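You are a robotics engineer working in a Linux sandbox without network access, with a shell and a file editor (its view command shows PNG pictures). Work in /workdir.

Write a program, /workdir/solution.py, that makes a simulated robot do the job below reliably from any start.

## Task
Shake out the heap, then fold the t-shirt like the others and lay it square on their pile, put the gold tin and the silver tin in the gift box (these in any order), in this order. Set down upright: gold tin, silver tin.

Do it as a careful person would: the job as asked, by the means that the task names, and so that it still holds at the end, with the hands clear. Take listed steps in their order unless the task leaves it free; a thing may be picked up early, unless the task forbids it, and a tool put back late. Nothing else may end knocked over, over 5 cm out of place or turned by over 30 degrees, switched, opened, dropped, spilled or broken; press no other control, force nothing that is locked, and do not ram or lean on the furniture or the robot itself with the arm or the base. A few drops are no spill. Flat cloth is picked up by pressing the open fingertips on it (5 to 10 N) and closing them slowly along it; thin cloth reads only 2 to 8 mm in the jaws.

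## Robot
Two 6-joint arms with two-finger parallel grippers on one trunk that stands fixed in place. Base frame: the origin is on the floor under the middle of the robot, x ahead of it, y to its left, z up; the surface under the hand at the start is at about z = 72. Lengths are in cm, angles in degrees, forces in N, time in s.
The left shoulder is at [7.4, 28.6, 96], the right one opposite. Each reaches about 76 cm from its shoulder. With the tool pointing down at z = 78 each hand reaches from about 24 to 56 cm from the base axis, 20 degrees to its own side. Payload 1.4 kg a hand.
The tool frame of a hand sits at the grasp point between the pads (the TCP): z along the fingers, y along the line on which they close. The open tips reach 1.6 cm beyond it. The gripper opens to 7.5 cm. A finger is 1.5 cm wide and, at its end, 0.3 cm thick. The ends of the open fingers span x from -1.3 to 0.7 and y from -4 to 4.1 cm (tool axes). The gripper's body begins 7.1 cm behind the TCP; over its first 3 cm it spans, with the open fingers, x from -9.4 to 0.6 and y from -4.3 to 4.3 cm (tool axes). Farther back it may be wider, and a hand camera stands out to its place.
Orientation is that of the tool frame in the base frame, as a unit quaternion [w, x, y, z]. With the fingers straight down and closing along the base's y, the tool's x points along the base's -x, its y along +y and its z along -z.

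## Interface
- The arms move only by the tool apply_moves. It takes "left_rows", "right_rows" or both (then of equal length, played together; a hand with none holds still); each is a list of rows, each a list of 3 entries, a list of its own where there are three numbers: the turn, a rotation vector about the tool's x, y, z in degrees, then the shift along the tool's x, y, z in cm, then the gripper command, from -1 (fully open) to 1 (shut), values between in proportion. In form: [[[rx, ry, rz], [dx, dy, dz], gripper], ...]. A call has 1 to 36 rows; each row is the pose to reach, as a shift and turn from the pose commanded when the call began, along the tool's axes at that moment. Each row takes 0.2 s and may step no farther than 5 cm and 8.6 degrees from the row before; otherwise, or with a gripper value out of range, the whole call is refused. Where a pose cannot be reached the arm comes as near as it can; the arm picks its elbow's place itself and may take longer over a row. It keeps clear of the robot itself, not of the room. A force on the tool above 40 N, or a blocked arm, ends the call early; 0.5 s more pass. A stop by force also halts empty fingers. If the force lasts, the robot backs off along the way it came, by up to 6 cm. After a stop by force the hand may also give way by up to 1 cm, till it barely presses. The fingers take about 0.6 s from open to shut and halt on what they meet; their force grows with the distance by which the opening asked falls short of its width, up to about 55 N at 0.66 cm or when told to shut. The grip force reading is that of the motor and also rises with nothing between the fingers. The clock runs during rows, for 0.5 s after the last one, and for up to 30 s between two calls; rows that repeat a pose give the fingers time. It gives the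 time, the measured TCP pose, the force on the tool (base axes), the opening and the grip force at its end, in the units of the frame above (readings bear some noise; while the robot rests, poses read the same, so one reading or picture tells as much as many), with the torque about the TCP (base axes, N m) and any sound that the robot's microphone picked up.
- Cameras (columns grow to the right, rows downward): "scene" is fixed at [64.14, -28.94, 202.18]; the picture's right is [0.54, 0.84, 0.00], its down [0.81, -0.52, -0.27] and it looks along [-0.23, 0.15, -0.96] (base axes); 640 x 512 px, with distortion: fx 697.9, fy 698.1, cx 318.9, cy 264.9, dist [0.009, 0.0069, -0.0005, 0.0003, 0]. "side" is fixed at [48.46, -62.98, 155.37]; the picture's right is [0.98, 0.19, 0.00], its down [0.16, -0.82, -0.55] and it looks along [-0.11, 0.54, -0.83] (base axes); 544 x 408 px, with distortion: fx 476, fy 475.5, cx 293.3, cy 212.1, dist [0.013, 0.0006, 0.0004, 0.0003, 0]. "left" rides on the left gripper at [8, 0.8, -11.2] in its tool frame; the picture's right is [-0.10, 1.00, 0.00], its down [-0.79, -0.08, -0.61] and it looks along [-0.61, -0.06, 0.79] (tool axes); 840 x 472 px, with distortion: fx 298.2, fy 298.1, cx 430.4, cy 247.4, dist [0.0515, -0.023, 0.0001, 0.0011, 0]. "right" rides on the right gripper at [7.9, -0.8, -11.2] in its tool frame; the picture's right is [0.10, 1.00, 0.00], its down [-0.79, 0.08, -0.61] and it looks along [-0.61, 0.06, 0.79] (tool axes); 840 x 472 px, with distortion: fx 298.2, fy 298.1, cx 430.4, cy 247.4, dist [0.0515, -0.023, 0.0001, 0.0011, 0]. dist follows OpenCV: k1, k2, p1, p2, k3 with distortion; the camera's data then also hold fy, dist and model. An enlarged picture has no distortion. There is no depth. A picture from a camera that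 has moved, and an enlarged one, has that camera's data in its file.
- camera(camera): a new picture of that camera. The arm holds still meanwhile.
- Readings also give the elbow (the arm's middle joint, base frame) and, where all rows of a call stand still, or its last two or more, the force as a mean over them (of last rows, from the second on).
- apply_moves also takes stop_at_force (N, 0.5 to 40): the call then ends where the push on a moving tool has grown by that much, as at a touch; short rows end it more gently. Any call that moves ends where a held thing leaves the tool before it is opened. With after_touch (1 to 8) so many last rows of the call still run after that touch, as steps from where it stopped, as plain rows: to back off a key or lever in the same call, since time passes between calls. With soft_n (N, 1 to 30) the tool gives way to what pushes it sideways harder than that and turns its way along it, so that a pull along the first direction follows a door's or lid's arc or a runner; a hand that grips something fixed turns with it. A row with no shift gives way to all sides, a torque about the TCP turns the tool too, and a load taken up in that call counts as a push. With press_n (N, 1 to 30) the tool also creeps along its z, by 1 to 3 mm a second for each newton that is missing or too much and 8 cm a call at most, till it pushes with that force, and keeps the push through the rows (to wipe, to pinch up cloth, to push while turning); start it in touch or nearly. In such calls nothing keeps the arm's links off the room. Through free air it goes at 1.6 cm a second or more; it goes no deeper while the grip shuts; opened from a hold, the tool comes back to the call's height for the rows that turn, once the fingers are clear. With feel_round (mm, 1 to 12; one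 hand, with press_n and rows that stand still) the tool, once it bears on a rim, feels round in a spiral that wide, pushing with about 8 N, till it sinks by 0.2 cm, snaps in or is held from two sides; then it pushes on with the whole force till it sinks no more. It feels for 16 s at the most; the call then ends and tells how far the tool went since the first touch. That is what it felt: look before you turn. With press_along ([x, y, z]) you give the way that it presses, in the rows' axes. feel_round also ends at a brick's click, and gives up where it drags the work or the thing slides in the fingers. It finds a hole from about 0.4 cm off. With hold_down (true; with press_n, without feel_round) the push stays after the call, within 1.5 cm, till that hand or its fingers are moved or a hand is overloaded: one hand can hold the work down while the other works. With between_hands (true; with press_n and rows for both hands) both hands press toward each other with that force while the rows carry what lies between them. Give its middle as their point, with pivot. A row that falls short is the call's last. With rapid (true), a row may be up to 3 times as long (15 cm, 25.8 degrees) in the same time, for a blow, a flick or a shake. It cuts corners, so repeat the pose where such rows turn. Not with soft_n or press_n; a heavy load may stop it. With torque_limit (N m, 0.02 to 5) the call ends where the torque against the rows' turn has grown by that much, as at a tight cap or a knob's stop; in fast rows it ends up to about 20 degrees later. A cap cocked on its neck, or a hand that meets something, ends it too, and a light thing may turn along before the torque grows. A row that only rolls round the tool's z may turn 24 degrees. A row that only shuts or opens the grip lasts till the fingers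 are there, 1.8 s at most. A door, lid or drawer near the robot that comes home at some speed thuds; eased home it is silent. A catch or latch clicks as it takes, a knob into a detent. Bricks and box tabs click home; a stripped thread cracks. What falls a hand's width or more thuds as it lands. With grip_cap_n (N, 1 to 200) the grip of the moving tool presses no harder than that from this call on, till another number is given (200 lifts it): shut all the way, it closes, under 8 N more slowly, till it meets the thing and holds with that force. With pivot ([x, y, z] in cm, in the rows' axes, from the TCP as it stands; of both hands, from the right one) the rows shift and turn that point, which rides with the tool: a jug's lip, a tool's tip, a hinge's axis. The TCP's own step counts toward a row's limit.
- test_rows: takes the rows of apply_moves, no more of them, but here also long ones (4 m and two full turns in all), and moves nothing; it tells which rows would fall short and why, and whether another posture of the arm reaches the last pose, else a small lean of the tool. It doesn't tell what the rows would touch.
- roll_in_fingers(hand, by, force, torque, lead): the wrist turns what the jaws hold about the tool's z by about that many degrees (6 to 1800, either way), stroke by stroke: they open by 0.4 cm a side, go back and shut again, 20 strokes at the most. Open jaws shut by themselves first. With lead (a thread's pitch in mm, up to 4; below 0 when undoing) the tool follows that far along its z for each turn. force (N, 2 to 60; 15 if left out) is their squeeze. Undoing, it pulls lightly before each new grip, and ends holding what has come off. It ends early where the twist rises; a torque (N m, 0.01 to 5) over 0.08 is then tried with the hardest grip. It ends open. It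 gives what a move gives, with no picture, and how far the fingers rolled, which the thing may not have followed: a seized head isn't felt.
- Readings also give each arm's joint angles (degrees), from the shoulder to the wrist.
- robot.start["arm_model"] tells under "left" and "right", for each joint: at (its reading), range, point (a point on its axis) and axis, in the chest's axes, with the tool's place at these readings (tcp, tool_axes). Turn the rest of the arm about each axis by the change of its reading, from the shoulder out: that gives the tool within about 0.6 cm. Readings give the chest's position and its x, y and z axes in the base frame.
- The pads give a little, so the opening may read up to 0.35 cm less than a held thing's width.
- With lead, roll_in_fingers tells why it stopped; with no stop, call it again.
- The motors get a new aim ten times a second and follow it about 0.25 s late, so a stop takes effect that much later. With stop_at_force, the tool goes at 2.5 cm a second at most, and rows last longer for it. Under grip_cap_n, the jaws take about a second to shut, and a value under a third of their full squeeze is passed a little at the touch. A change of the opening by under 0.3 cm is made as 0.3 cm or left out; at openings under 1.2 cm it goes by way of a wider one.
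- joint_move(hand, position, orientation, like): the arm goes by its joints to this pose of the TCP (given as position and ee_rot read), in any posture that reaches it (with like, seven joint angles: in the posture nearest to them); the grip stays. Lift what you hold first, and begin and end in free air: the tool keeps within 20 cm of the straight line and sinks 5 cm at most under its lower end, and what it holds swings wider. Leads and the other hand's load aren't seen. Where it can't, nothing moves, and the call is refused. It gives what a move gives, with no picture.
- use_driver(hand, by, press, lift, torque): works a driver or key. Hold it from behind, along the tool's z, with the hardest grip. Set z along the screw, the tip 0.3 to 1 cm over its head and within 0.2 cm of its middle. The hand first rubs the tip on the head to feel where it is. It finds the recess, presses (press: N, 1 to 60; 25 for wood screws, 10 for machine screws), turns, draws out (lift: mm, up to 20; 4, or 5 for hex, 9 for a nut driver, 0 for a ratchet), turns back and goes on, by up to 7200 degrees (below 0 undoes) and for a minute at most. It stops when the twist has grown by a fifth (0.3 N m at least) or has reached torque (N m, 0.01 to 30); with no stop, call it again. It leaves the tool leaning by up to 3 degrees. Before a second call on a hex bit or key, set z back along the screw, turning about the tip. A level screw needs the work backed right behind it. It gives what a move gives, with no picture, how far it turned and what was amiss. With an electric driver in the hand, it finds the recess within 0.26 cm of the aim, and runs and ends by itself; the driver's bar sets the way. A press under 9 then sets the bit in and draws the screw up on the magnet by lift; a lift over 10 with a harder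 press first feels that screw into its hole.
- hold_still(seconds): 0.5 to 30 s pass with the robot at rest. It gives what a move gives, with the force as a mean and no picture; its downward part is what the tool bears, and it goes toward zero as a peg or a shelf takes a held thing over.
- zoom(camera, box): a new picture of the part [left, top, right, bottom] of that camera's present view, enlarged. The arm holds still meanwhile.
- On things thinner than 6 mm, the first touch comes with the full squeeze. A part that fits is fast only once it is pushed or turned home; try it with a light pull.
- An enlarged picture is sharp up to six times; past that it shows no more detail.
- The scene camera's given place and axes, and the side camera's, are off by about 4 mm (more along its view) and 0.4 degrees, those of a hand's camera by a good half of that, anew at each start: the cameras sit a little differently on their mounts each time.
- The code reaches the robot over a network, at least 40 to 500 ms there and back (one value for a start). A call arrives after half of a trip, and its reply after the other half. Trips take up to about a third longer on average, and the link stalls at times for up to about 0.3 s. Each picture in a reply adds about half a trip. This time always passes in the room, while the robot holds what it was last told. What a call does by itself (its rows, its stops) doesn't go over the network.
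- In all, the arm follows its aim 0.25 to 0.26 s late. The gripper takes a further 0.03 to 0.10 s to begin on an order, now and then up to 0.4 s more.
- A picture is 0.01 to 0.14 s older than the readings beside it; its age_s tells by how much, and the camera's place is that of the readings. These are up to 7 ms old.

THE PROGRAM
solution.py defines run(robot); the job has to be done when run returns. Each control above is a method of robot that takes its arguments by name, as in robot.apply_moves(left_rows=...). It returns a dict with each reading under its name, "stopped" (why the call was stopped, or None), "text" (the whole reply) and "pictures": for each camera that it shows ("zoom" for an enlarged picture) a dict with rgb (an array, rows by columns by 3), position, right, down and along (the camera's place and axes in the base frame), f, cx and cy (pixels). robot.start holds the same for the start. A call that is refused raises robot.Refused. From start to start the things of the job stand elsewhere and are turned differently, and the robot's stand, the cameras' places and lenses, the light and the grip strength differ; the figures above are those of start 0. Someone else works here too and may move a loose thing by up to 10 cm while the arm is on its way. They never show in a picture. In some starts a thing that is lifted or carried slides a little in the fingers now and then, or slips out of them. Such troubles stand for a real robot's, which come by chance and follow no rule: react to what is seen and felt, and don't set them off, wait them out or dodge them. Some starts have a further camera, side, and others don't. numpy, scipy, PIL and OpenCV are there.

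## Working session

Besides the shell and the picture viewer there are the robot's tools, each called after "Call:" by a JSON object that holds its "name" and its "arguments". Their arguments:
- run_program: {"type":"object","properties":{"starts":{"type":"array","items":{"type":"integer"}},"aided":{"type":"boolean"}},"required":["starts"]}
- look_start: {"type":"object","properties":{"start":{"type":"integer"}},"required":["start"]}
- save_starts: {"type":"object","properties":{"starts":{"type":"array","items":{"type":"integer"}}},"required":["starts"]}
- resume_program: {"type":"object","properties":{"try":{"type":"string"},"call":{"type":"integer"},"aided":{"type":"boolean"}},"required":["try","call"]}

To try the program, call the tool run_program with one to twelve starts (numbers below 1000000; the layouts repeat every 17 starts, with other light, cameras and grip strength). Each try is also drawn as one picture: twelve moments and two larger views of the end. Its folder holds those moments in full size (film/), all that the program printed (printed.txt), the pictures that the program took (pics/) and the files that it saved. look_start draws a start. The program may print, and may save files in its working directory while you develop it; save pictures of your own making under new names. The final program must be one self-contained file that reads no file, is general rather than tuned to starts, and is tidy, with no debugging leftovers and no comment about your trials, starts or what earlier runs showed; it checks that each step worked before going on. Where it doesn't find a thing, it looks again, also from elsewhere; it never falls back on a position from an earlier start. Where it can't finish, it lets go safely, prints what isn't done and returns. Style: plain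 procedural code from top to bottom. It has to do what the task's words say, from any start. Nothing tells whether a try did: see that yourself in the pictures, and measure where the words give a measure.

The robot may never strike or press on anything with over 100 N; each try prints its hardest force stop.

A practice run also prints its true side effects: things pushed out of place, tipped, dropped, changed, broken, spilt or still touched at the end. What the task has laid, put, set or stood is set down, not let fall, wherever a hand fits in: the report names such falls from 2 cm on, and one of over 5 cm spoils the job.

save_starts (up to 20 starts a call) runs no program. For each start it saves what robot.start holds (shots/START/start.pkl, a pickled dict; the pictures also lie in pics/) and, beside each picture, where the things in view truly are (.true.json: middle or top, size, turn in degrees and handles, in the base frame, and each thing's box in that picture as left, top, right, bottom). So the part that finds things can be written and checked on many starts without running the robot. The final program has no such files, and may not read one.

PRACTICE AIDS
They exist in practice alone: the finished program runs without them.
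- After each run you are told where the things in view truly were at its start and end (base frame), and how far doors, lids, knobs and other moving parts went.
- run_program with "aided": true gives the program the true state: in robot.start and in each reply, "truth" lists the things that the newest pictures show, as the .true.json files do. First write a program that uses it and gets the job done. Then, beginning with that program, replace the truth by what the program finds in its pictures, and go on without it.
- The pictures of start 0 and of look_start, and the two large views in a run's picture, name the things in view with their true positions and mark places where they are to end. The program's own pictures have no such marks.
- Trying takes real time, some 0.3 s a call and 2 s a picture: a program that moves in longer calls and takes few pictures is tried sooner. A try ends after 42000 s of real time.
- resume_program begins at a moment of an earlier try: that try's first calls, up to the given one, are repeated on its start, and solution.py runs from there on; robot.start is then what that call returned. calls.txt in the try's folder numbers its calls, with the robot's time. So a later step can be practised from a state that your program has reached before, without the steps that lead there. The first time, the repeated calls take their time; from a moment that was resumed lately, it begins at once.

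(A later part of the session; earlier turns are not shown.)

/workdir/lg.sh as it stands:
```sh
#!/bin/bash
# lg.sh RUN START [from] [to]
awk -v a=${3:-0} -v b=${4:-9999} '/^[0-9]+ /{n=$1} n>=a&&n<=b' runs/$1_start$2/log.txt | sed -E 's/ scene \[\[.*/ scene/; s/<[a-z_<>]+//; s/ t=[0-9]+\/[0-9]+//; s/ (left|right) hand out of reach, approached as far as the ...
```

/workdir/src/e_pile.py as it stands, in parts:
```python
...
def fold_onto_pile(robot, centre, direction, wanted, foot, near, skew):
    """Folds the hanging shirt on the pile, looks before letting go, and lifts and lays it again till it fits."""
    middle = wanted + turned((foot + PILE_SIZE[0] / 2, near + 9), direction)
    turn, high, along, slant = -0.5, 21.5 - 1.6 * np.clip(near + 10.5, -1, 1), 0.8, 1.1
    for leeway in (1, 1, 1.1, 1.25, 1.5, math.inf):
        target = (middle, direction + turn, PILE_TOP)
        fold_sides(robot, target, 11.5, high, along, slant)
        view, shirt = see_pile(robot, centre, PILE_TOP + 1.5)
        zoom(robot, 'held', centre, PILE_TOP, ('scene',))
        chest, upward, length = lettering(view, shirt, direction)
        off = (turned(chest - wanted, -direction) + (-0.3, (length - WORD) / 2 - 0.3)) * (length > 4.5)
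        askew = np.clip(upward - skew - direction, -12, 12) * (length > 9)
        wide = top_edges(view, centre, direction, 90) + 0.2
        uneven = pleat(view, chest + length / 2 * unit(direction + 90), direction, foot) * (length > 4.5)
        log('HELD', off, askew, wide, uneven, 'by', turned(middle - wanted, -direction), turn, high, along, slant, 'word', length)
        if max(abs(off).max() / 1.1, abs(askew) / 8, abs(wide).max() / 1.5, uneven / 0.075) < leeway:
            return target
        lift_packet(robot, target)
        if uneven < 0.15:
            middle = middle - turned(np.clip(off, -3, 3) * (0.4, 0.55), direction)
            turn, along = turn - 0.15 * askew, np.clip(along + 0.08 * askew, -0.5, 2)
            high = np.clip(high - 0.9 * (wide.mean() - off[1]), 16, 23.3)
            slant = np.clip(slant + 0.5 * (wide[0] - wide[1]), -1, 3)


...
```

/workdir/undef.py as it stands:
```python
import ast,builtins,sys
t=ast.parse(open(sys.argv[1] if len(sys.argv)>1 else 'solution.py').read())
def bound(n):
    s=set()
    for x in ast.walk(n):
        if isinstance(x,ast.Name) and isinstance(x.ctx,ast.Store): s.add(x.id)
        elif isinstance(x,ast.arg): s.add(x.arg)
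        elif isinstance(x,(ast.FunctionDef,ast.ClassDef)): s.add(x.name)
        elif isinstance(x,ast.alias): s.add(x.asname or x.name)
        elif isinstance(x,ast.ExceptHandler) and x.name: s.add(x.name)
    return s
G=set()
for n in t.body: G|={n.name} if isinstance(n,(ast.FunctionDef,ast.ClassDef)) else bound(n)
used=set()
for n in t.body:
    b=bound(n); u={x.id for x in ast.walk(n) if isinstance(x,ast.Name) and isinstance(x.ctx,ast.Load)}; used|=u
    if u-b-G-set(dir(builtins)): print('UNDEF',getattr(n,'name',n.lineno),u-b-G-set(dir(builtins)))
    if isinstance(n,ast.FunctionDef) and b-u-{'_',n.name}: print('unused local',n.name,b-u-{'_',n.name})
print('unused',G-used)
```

```bash
cd /workdir; sed -i 's/-0.5, 21.5 - 1.6/-0.5, 21.2 - 1.6/' src/e_pile.py; W=120 ./lg.sh 067 147 209 217; grep -n " t=" runs/067_start147/log.txt | awk '$1 ~ /:21[0-9]$/' | cut -c1-80; head -3 runs/067_start147/calls.txt; sed -n 203,218p runs/067_start147/calls.txt; grep PACKET runs/067_start147/log.txt; ls runs/067_start147/d_2*; cat mk.sh
```

```text
209 drag_board r 35.9,-27.0,75.1,-25,22,54 e0.1,0.3,-0.8 1° F0,1,1 w0.00
210 drag_board r 36.0,-26.7,87.2,-25,22,54 e-0.7,-0.2,-0.4 1° F-0,-0,-1 w0.00
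211 slide_board r 37.7,-26.3,88.0,7,0,0 e0.2,-0.1,0.8 1° F-2,-0,0 w7.48
212 slide_board right
board [[49.3, -37.4], -57.64] [[48.8, -35.2], -62.14] 7.7
213 park r 22.0,-54.0,100.0,-56,8,0 e-0.1,0.1,-0.2 0° F-0,2,-0 w7.48
214 see_pile scene
word [2.6, 13.8] -66.31 -62.14
pile [49.5, -35.4] -66.31 [[48.8, -35.2], -62.14]
215 see_shirt scene
word [2.5, 9.6] -106.92 -105
take packet -10.88 {'left': -12.13, 'right': -11.13}
216 sight r 38.6,-8.6,78.8,62,19,0 e0.7,0.2,0.9 1° F-1,-0,0 w7.48
217 sight right
misfit right [38.8, -8.2] [-0.5, -0.8] [-0.3, -0.5]
265:210 drag_board<slide_board t=419/5297 r 36.0,-26.7,87.2,-25,22,54 e-0.7,-0.2
266:211 slide_board<fetch_board t=421/5299 r 37.7,-26.3,88.0,7,0,0 e0.2,-0.1,0.8
269:213 park<slide_board t=424/5303 r 22.0,-54.0,100.0,-56,8,0 e-0.1,0.1,-0.2 0°
276:216 sight<<genexpr> t=429/5308 r 38.6,-8.6,78.8,62,19,0 e0.7,0.2,0.9 1° F-1,
279:218 pinch<<genexpr> t=431/5310 r 38.3,-9.1,77.0,62,19,0 e-0.1,-0.1,-0.0 1° F
280:219 pinch<<genexpr> t=436/5419 r 41.2,-10.6,76.3,62,19,0 e-0.6,-0.3,-1.3 1° 
1 2.5 s apply_moves
2 2.7 s camera
3 3.3 s camera
203 406.7 s camera
204 409.3 s apply_moves
205 410.8 s apply_moves
206 411.0 s camera
207 412.7 s apply_moves
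208 412.9 s camera
209 416.8 s apply_moves
210 418.7 s apply_moves
211 420.7 s apply_moves
212 420.9 s camera
213 423.9 s apply_moves
214 424.2 s camera
215 424.6 s camera
216 429.2 s apply_moves
217 429.4 s camera
218 430.6 s apply_moves
PACKET [51.2, -4.1] -105.84 print -107.09 along -10.83 14.26 near -12.1 far 7.18 fill 88.13 crease 0.0
runs/067_start147/d_214_laid.pkl
runs/067_start147/d_215_shirt.pkl
runs/067_start147/d_228_laid.pkl
runs/067_start147/d_235_laid.pkl
runs/067_start147/d_241_laid.pkl
runs/067_start147/d_248_laid.pkl
#!/bin/bash
cat src/[a-f]_*.py src/x_debug.py "$@" > solution.py && python3 -m py_compile solution.py
```

```bash
cd /workdir && cat mk.sh && cat clean.py && ls src && cat src/x_debug.py && ./mk.sh && python3 undef.py
```

```text
#!/bin/bash
cat src/[a-f]_*.py src/x_debug.py "$@" > solution.py && python3 -m py_compile solution.py
"""writes the solution without any debugging statement"""
import ast,glob,re,sys
src=''.join(open(f).read() for f in sorted(glob.glob('/workdir/src/[a-f]_*.py')))
lines=src.split('\n'); drop=set()
for n in ast.walk(ast.parse(src)):
    if isinstance(n,ast.Expr) and isinstance(n.value,ast.Call) and getattr(n.value.func,'id','') in('log','dump','zoom'):
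        drop|=set(range(n.lineno-1,n.end_lineno))
out='\n'.join(l for i,l in enumerate(lines) if i not in drop)
compile(out,'s','exec')
assert not re.search(r'\b(log|dump|zoom|which|TRUTH|START|shirt_truth)\(',out.replace('np.log(',''))
open(sys.argv[1] if len(sys.argv)>1 else '/workdir/solution.py','w').write(out); print(len(out.split('\n')),'lines')
a_motion.py
b_vision.py
c_things.py
d_cloth.py
e_pile.py
f_main.py
t1.py
t2.py
t3.py
t4.py
t5.py
t6.py
t7.py
t8.py
x_debug.py


import os, time
START = int(os.getcwd().split('start')[-1].split('_')[0]) if 'start' in os.getcwd() else 0
_LOG = open('log.txt', 'w')
NCALL = [0]
LIMIT = [13000]
TRUTH = {}
def log(*a):
    def f(v):
        if isinstance(v, (np.ndarray, float, np.floating)): return np.round(np.asarray(v, float), 2 if np.ndim(v) == 0 else 1).tolist()
        if isinstance(v, (tuple, list)): return [f(x) for x in v]
        if isinstance(v, dict): return {k: f(x) for k, x in v.items()}
        return v
    print(*[f(v) for v in a], file=_LOG, flush=True)
def note_truth(r):
    for t in r.get('truth', []) if isinstance(r.get('truth'), list) else []:
        if 'centre' in t: TRUTH[t['name'] + (' %d' % round((t['centre'][2] - 73.6) / 2.1) if t['name'].startswith('folded') else '')] = t
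def shirt_truth():
    return TRUTH.get('teal promo t-shirt', {})
def which(p):
    if 'own_corners' not in shirt_truth(): return None
    c = np.array(shirt_truth()['own_corners']); d = np.linalg.norm(c[:, :len(p)] - p, axis=1)
    return 'HHSS'[d.argmin()] + '%d:%.0f' % (d.argmin(), d.min())
class Spy:
    def __init__(s, robot):
        s.robot = robot; s.start = robot.start; s.Refused = robot.Refused; s.t0 = time.time(); note_truth(robot.start)
    def __getattr__(s, name):
        def call(**k):
            import sys
            f = sys._getframe(1); names = []
            while f and f.f_code.co_name not in ('run', '_run'):
                if f.f_code.co_name not in ('play', 'move', 'go', 'snap', 'overview', '<listcomp>', '<dictcomp>'): names.append(f.f_code.co_name)
                f = f.f_back
            if time.time() - s.t0 > LIMIT[0]: raise TimeoutError('time')
            r = getattr(s.robot, name)(**k); NCALL[0] += 1; note_truth(r)
            tag = '%d %s' % (NCALL[0], '<'.join(names[:2]))
            if name == 'apply_moves':
                parts = []
                for h in HANDS:
                    if h + '_rows' in k:
                        w, x, y, z = r[h + '_ee_rot']
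                        e = np.degrees((Rotation.from_quat([x, y, z, w]).inv() * Rotation.from_matrix(rotation(aimed[h]))).magnitude())
                        parts.append('%s %s e%s %.0f° F%s w%.2f' % (h[0], ','.join('%.1f' % v for v in aimed[h][:3]) + ',' + ','.join('%.0f' % v for v in aimed[h][3:6]), ','.join('%.1f' % v for v in np.array(r[h + '_position']) - aimed[h][:3]), e, ','.join('%.0f' % v for v in r[h + '_ft_force']), r[h + '_grip_width']))
                log(tag, 't=%.0f/%.0f' % (r['time'], time.time() - s.t0), ' | '.join(parts))
                extra = [l for l in r['text'].split('\n') if not l.startswith(('time', 'left_', 'right_', 'chest', 'truth')) and 'joints allow' not in l and 'stops so far' not in l]
                if extra or r['stopped']: log('    TEXT', (r['stopped'] or '')[:110], ' | '.join(extra)[:300])
            else:
                t = shirt_truth()
                log(tag, k.get('camera', name), *([np.array(t['own_corners']).round().astype(int).tolist(), 'neck', t.get('neck'), 'open', t.get('lies_open')] if t and k.get('camera') == 'scene' and 'own_corners' in t else []))
            return r
        return call
def dump(name, view, masks=(), points=(), box=(10, 95, -75, 45), lines=()):
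    im = np.clip(np.nan_to_num(view) * 215, 0, 255).astype(np.uint8)[:, :, ::-1].copy()
    px = lambda p: (int((p[1] + 110) * PIXELS), int((p[0] + 40) * PIXELS))
    a, b = px((box[0], box[2])), px((box[1], box[3]))
    if box == (10, 95, -75, 45):
        import pickle
        with open('d_%03d_%s.pkl' % (NCALL[0], name), 'wb') as f:
            pickle.dump({'view': np.float16(view[a[1]:b[1], a[0]:b[0]]), 'truth': shirt_truth(), 'place': {k: v for k, v in place.items() if k != 'free'}, 'aimed': aimed, 'reading': {k: v for k, v in reading.items() if k not in ('pictures', 'truth', 'text')}}, f)
    for m, c in zip(masks, ((0, 255, 255), (255, 0, 255), (0, 128, 255))):
        cv2.drawContours(im, cv2.findContours(m.astype(np.uint8), cv2.RETR_LIST, cv2.CHAIN_APPROX_NONE)[0], -1, c, 1)
    for p in points: cv2.circle(im, px(p), 4, (0, 0, 255), -1)
    for P in lines: cv2.polylines(im, [np.array([px(p) for p in P])], True, (0, 0, 255), 1)
    t = shirt_truth()
    if 'own_corners' in t:
        for i, p in enumerate(t['own_corners']): cv2.circle(im, px(p), 3, (255, 128, 0) if i < 2 else (255, 255, 255), -1)
        if t.get('neck'): cv2.circle(im, px(t['neck']), 3, (0, 255, 0), -1)
    cv2.imwrite('v_%03d_%s.png' % (NCALL[0], name), im[max(a[1], 0):b[1], max(a[0], 0):b[0]][::-1, ::-1])


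def resume(robot, run, call):
    import pickle, glob
    robot = Spy(robot); reading.update(robot.start)
    f = max(x for x in glob.glob('/workdir/runs/%s_start%d/d_*.pkl' % (run, START)) if int(x.split('d_')[-1][:3]) <= call)
    d = pickle.load(open(f, 'rb')); place.update(d['place']); aimed.update(d['aimed'])
    reading.update(robot.hold_still(seconds=0.5))
    place['free'] = (MAP_X > max(place['edge'] + 1, 23)) & (MAP_Y < place['middle'] + 28) & (depth_in(MAP, *place['tray'][:2], TRAY_SIZE) < -1)
    for hand in HANDS:
        take_measured_pose(hand); aimed[hand][OPENING] = 0 if gap(hand) < 1.5 else gap(hand)
    return robot


def zoom(robot, name, centre, z, cams=('scene', 'side'), reach=20):
    for cam in [c for c in cams if c in place['cameras']]:
        p = CAMS.get(cam) or CAMS.setdefault(cam, snap(robot, cam))
        u, v = project(p, np.array([*centre, z])); h = p['f'] * reach / (np.array([*centre, z]) - p['position']).dot(p['along'])
        H, W = p['rgb'].shape[:2]
        if not (10 < u < W - 10 and 10 < v < H - 10): continue
        r = robot.zoom(camera=cam, box=[max(0, int(u - h)), max(0, int(v - h)), min(W, int(u + h)), min(H, int(v + h))])['pictures']['zoom']
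        cv2.imwrite('z_%03d_%s_%s.png' % (NCALL[0], name, cam), r['rgb'][:, :, ::-1])
CAMS = {}



_run = run
def run(robot):
    try: _run(Spy(robot))
    except TimeoutError: print('TIME')
unused {'resume'}
```

```bash
cd /workdir && cat src/e_pile.py src/f_main.py
```

```text
# ---------------------------------------------------------------------- pile
# Only one hand reaches the pile. A fingertip pressed on the near margin of its
# board draws it between the arms like a trailer, and pushes it back afterwards.

HITCH, AXLE = 13.8, 42.0
STROKE = 13.0


def hitch_of(board, aside=0):
    return board[0] + turned((-HITCH, aside), board[1])


def trailed(board, aside, way):
    """The board's places while a point of its near margin goes straight along the way."""
    boards = [board]
    for _ in range(4):
        arm = hitch_of(boards[-1], aside) - boards[-1][0]
        angle = boards[-1][1] + math.degrees(turned(arm, 90) @ way / 4 / (HITCH * AXLE))
        boards.append((boards[-1][0] + arm + way / 4 - turned((-HITCH, aside), angle), angle))
    return boards


def board_miss(board, goal, leeway):
    return np.array([*(board[0] - goal[0]), board[1] - goal[1]]) / leeway


def board_stroke(board, goal, leeway):
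    """The place along the margin and the way of the first of the fewest strokes that bring the board to the goal."""
    def faults(strokes):
        now, found = board, []
        for number, (aside, *way) in enumerate(strokes.reshape(-1, 3)):
            boards = trailed(now, aside, np.array(way))
            now = boards[-1]
            excess = [math.hypot(*way) - STROKE, place['edge'] + 10 - now[0][0], now[0][1] - max(goal[0][1], board[0][1]) - 1]
            for hitch in (hitch_of(boards[0], aside), hitch_of(now, aside)):
                excess += [max(place['edge'] + 2, 26) - hitch[0], abs(distance(hitch, (6, -30)) - 41) - 16, abs(aside) - 7]
            found += [*np.maximum(excess, 0), 0.02 * aside, *np.multiply(way, 0.005 + 0.005 * number)]
        return np.array([*board_miss(now, goal, leeway), *found])

    fewest = 1 + int(distance(hitch_of(board), hitch_of(goal)) / (STROKE + 2))
    plans = [least_squares(faults, np.tile([0, *(hitch_of(goal) - hitch_of(board)) / count], count), max_nfev=25)
             for count in (fewest, fewest + 1)]
    best = min(plans, key=lambda found: found.cost + 0.04 * len(found.x)).x
    return np.clip(best[0], -7, 7), best[1:3]


def find_board(picture, board, least=0.012):
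    view = top_view(picture, BOARD_TOP)
    shown = known(view) & ~morph(teal(view) | badge(view), cv2.MORPH_DILATE, 0.5)
    shown &= depth_in(MAP, *board, BOARD_SIZE) > -9
    score = shown * (2.0 * ochre(view) - 1) * np.exp(-distance(MAP, picture['position']) / 25)
    expected = 0.0002 * np.clip(depth_in(MAP, *board, BOARD_SIZE), -9, 9)
    fit = fit_rectangle(score + expected, BOARD_SIZE, board[0], 7, board[1] + np.arange(-25, 26, 5), None)
    log('board', board[:2], fit[:2], 100 * fit[2])
    dump('board', view, lines=[turned(np.array([(1, 1), (1, -1), (-1, -1), (-1, 1)]) * BOARD_SIZE / 2, fit[1]) + fit[0]], box=(board[0][0] - 25, board[0][0] + 25, board[0][1] - 25, board[0][1] + 25))
    return fit[:2] if fit[2] > least else None


def hitch_depth(picture, hitch, angle, level):
    """How much farther along the board the hitch lies than thought, from a close look at the edge."""
    view, steps = top_view(picture, level), np.arange(-4, 3, 0.125)
    rays = hitch + turned(np.dstack(np.meshgrid(steps + HITCH - BOARD_SIZE[0] / 2, np.arange(-5, 5.1, 0.5))), angle)
    first = sample(ochre(view), rays).argmax(1)
    bare = sample(pale(view, 0.2), rays[np.arange(len(rays)), np.maximum(first - 6, 0)]) & (first > 0)
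    return np.clip(np.median(steps[first[bare]]), -2.5, 2.5) if bare.sum() > 2 else None


def finger_at(hitch, angle, side, lean, z):
    """The shut fingertip at the hitch, flat side to the pile and leaning away from it, with the wrist clear of the trunk."""
    aslant = np.clip(outward('right', hitch) - angle, -50, np.interp(distance(hitch, (6, -30)), (24, 34), (10, 50)))
    return tips_on(at('right', (*hitch, z + 1.7), angle + aslant, lean / unit(aslant)[0], side - aslant, 0), z)


def drag_board(robot, board, aside, way):
    """One brisk stroke, since the fingertip creeps on the board while it is under load."""
    boards = trailed(board, aside, way)
    stroke = [(hitch_of(moved, aside), moved[1]) for moved in boards]
    hitch, inward, along = stroke[0][0], unit(board[1]), unit(heading(way))
    side = min((-90, 90), key=lambda side: max(abs(a + side - outward('right', spot)) for spot, a in stroke))
    pushing = along @ inward
    lean = 20 + 3.5 * pushing

    def finger(depth, z):
        return finger_at(hitch + depth * inward, board[1], side, lean, z)

    move(robot, {'right': finger(-1.7, PILE_TOP + 4), 'rows': 3})
    move(robot, {'right': finger(-0.7, BOARD_TOP + 2)}, step=2)
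    seen = hitch_depth(snap(robot, 'right'), hitch, board[1], BOARD_TOP) or 0
    level = BOARD_TOP + touch_down(robot, 'right', finger(seen, BOARD_TOP))
    closer = hitch_depth(snap(robot, 'right'), hitch, board[1], level + 0.3)
    depth = (seen if closer is None else closer) + 0.3 - 0.2 * pushing
    log('stroke', aside, way, boards[-1], seen, closer, level)
    if level < BOARD_TOP + 2:
        stroke.append((stroke[-1][0] + (3.8 - 2 * pushing) * along, stroke[-1][1]))
        poses = [finger_at(spot + depth * inward, angle, side, lean, level) for spot, angle in stroke]
        force = 8 - 2.5 * along @ unit(poses[0][BEARING])
        play(robot, plan([{'right': finger(depth, level + up), 'rows': 2} for up in (1, 0)]
                         + [{'right': pressing('right', pose, force)} for pose in poses]
                         + [{'rows': 1}, {'right': shifted(poses[-2], (0, 0, 1)), 'rows': 2}], 3.4, 7))
        place['pile'] = boards[-2]
    move(robot, {'right': here('right', (*-unit(place['pile'][1]), 4))}, lifted(13, 'right'), step=3)


def slide_board(robot, goal, leeway):
    for looks in range(22):
        hitch = hitch_of(place['pile'])
        out = min(distance(hitch, (6, -30)) - 4, distance(place['pile'][0], (6, -30)) - 12, 47)
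        spot = (6, -30) + max(out, 23) * unit(outward('right', hitch))
        move(robot, lifted(max(0, 88 - position('right')[2]), 'right'), {'right': at('right', (*spot, 88), opening=7.5)})
        seen = find_board(snap(robot, 'right'), place['pile'])
        place['pile'] = seen or locate_pile(robot)
        if seen and distance(hitch_of(seen), hitch) < 6:
            place.setdefault('pile home', seen)
            *off, askew = board_miss(seen, goal, leeway)
            if max(math.hypot(*off), abs(askew)) < np.clip(looks / 9, 1, 1.3):
                park(robot, 'right')
                return
            drag_board(robot, seen, *board_stroke(seen, goal, leeway))
    raise Failed('the board with the pile did not get to its place')


def fetch_board(robot, packet):
    """Brings the pile where both hands reach it, beside the folded shirt and clear of the table's edge."""
    slide_board(robot, (np.array([max(place['edge'] + 12, 42), packet[1] - 31.3]), -75), (6, 2.2, 20))


def put_board_back(robot):
    if 'pile home' in place:
        slide_board(robot, place['pile home'], (2.8, 2.8, 18))


def take_packet(robot, skew):
    """Lifts the folded shirt by its near edge; gives how far its foot and that edge lie from the word on its chest."""
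    view, shirt, chest, upward = see_packet(robot)
    angle = upward - skew
    foot = np.mean([(end_of(shirt, chest - aside * unit(angle + 90), angle + 180) - chest) @ unit(angle) for aside in (5.5, 7.5)])
    edges = {hand: (end_of(shirt, chest + (foot + max(GRIP[hand], 3.5)) * unit(angle), angle - 90) - chest) @ unit(angle + 90)
             for hand in HANDS}
    near = np.mean(list(edges.values()))
    log('take packet', foot, edges)
    for hand, yaw in (('right', angle + 168), ('left', angle)):
        across = np.clip(near, edges[hand] - 0.7, edges[hand] + 0.7)
        spot = chest + turned((foot + GRIP[hand], across), angle)
        inward = unit(angle + 90 + wrap(yaw - angle, 180))
        room = distance(place['things'], spot - 13 * unit(yaw)).min(initial=9)  # for the camera on the hand
        tilt = np.interp(room, (4, 7), (25, 34)) if hand == 'left' else 19
        poses = [on_table(hand, spot + 0.8 * inward + turned(deeper, angle), yaw, tilt) for deeper in ((0, 0), (SIDE[hand], 1.5))]
        if not any(pinch(robot, sight(robot, view, {hand: pose}, TABLE + 1.5), 6.5, 7, inward) for pose in poses):
            raise Failed('the fingers did not catch the folded shirt')
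        held_at[hand] = turned(misfit[hand], -angle) + (GRIP[hand] - PILE_SIZE[0] / 2 - 0.3 * SIDE[hand], across - near)
    lift_packet(robot, (chest + (foot + PILE_SIZE[0] / 2) * unit(angle), angle, TABLE))
    return foot, near


def lift_packet(robot, target):
    carry(robot, *(side_line(target, *where) for where in ((-4, 10), (2, 24), (-1, PILE_TOP + 32 - target[2]))), step=3.5)


def see_pile(robot, centre, z):
    view = overview(robot, z, (distance(MAP, centre + (6, 0)) < 5))
    found = patches(morph(cloth_colour(view) | badge(view), cv2.MORPH_CLOSE, 0.5) & (distance(MAP, centre) < 24), 60)
    if not found:
        raise Failed('the pile is out of sight')
    dump('laid', view, found[:1])
    return view, min(found, key=lambda patch: distance(MAP[patch], centre).min())


def top_edges(view, centre, direction, side):
    """How far the top shirt's side lies beyond the pile's, at the foot and at the collar; 0 where an arm hides it.

    The shirt ends at another colour or in the shade of its fold.
    """
    steps = np.arange(7.25, 20, 0.25)
    beyond = []
    for start in centre + np.outer((-8, 5), unit(direction)):
        rays = sample(view, start + turned(np.dstack(np.meshgrid(steps, np.arange(-1.5, 1.6, 0.25))), direction + side))
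        light = rays[..., 1].mean(0)
        shaded = light < 0.93 * np.maximum.accumulate(light)
        end = np.argmax((teal(rays).mean(0) < 0.5) | shaded | (steps == steps[-1]))
        hidden = known(rays[:, end]).mean() < 0.5
        beyond.append(max(steps[end] + 0.5 * shaded[end] - PILE_SIZE[1] / 2, 0 if hidden else -9))
    return np.array(beyond)


def pleat(view, word_end, direction, foot):
    """How unevenly the cloth is lit between the far end of the word and the foot, where a pleat tends to form."""
    patch = np.dstack(np.meshgrid(np.linspace(max(foot + 2, -8), -2.5, 22), np.linspace(-2.3, 0.7, 13)))
    light = cv2.blur(np.nan_to_num(sample(view, word_end + turned(patch, direction))[..., 1]), (3, 3))
    return np.ptp(np.log(light).mean(0)) if light.min() > 0 else 0


def fold_onto_pile(robot, centre, direction, wanted, foot, near, skew):
    """Folds the hanging shirt on the pile, looks before letting go, and lifts and lays it again till it fits."""
    middle = wanted + turned((foot + PILE_SIZE[0] / 2, near + 9), direction)
    turn, high, along, slant = -0.5, 21.2 - 1.6 * np.clip(near + 10.5, -1, 1), 0.8, 1.1
    for leeway in (1, 1, 1.1, 1.25, 1.5, math.inf):
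        target = (middle, direction + turn, PILE_TOP)
        fold_sides(robot, target, 11.5, high, along, slant)
        view, shirt = see_pile(robot, centre, PILE_TOP + 1.5)
        zoom(robot, 'held', centre, PILE_TOP, ('scene',))
        chest, upward, length = lettering(view, shirt, direction)
        off = (turned(chest - wanted, -direction) + (-0.3, (length - WORD) / 2 - 0.3)) * (length > 4.5)
        askew = np.clip(upward - skew - direction, -12, 12) * (length > 9)
        wide = top_edges(view, centre, direction, 90) + 0.2
        uneven = pleat(view, chest + length / 2 * unit(direction + 90), direction, foot) * (length > 4.5)
        log('HELD', off, askew, wide, uneven, 'by', turned(middle - wanted, -direction), turn, high, along, slant, 'word', length)
        if max(abs(off).max() / 1.1, abs(askew) / 8, abs(wide).max() / 1.5, uneven / 0.075) < leeway:
            return target
        lift_packet(robot, target)
        if uneven < 0.15:
            middle = middle - turned(np.clip(off, -3, 3) * (0.4, 0.55), direction)
            turn, along = turn - 0.15 * askew, np.clip(along + 0.08 * askew, -0.5, 2)
            high = np.clip(high - 0.9 * (wide.mean() - off[1]), 16, 23.3)
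            slant = np.clip(slant + 0.5 * (wide[0] - wide[1]), -1, 3)


def lay_on_pile(robot, beyond, skew):
    view, before = see_pile(robot, place['pile'][0], PILE_TOP)
    chest, direction = chest_of(view, before & (depth_in(MAP, *place['pile'], PILE_SIZE) > -1), place['pile'][1])
    centre = chest + turned((3.5, -0.4), direction)
    log('pile', centre, direction, place['pile'])
    foot, near = take_packet(robot, skew)
    wanted = centre - turned((beyond - 0.6, (near + 10.4) / 2), direction)
    place['on the pile'] = True
    leave_folded(robot, fold_onto_pile(robot, centre, direction, wanted, foot, near, skew))
    view, shirt = see_pile(robot, centre, PILE_TOP + 1.5)
    zoom(robot, 'laid', centre, PILE_TOP, ('scene',))
    log('TRUE', shirt_truth(), [(t['centre'][:2], t['yaw']) for k, t in TRUTH.items() if 'folded' in k])
    chest, upward = chest_of(view, shirt, direction)
    sides = np.array([top_edges(view, centre, direction, side) for side in (-90, 90)])
    beside = ~before & (depth_in(MAP, centre, direction, PILE_SIZE) < 0)
    out = cv2.distanceTransform(np.uint8(beside), cv2.DIST_L2, 3)[morph(shirt & teal(view), cv2.MORPH_OPEN, 0.75)].max() / PIXELS
    uneven = pleat(view, chest + WORD / 2 * unit(direction + 90), direction, foot)
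    log('ONPILE', turned(chest - wanted, -direction), upward - skew - direction, 'out', out, sides.ravel(), 'crease', creases(view, chest, upward), uneven)
    in_place = out < 1.8 and distance(chest, wanted) < 2.2 and abs(upward - skew - direction) < 9
    full_width = sides.mean(1).min() > -2.2 and sides.max(1).sum() > -2.2
    if not (in_place and full_width and creases(view, chest, upward) < 4 and uneven < 0.12):
        raise Failed('the shirt does not lie neat on the pile')


def take_off_pile(robot):
    """Lifts a shirt that came out badly off the pile and lays it on the table."""
    spot = place['pile'][0]
    view, _ = see_pile(robot, spot, PILE_TOP + 1.5)
    pose = shifted(on_table('right', spot), (0, 0, PILE_TOP - TABLE))
    pose = sight(robot, view, {'right': shifted(pose, (0, 0, 1.2))}, PILE_TOP + 1.5)['right']
    if not any(pinch(robot, {'right': shifted(pose, (0, 0, -deeper))}, 4, 5) for deeper in (0, 0.9)):
        raise Failed('the shirt does not lie neat on the pile')
    set_down(robot)


# ------------------------------------------------------------------- the job

def fold_shirt(robot):
    if abs(place['slant']) > 15:
        raise Failed('the table does not lie in front of both arms')
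    place['pile'] = locate_pile(robot)
    park(robot, 'right')
    clear_table(robot)
    take_heap(robot)
    for tries_left in range(7, -1, -1):
        try:
            fold_on_table(robot)
            middle, beyond, skew = measure_packet(robot)
            fetch_board(robot, middle)
            lay_on_pile(robot, beyond, skew)
            return
        except Failed as trouble:
            log('TROUBLE', str(trouble))
            if not tries_left:
                raise
        if distance(place['pile'][0], place.get('pile home', place['pile'])[0]) > 5:
            set_down(robot)
            if place.get('on the pile'):
                take_off_pile(robot)
            put_board_back(robot)


def put_tray_back(robot):
    if 'tray home' in place:
        slide_tray(robot, place['tray home'], 2.5)


def attempt(robot, what, step, *arguments):
    try:
        step(robot, *arguments)
        return True
    except (Failed, robot.Refused) as trouble:
        print('Not done: %s; %s.' % (what, trouble))
        log('TROUBLE', what, str(trouble))
        set_down(robot)
        return False


def run(robot):
    reading.update(robot.start)
    for hand in HANDS:
        take_measured_pose(hand)
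    if not attempt(robot, 'anything of the job', survey):
        return
    attempt(robot, 'folding the shirt onto the pile', fold_shirt)
    attempt(robot, "putting the pile's board back", put_board_back)
    attempt(robot, 'putting the tray back', put_tray_back)
    for kind in ('gold', 'silver'):
        attempt(robot, 'putting the %s tin in the gift box' % kind, put_tin_in_box, kind)
```

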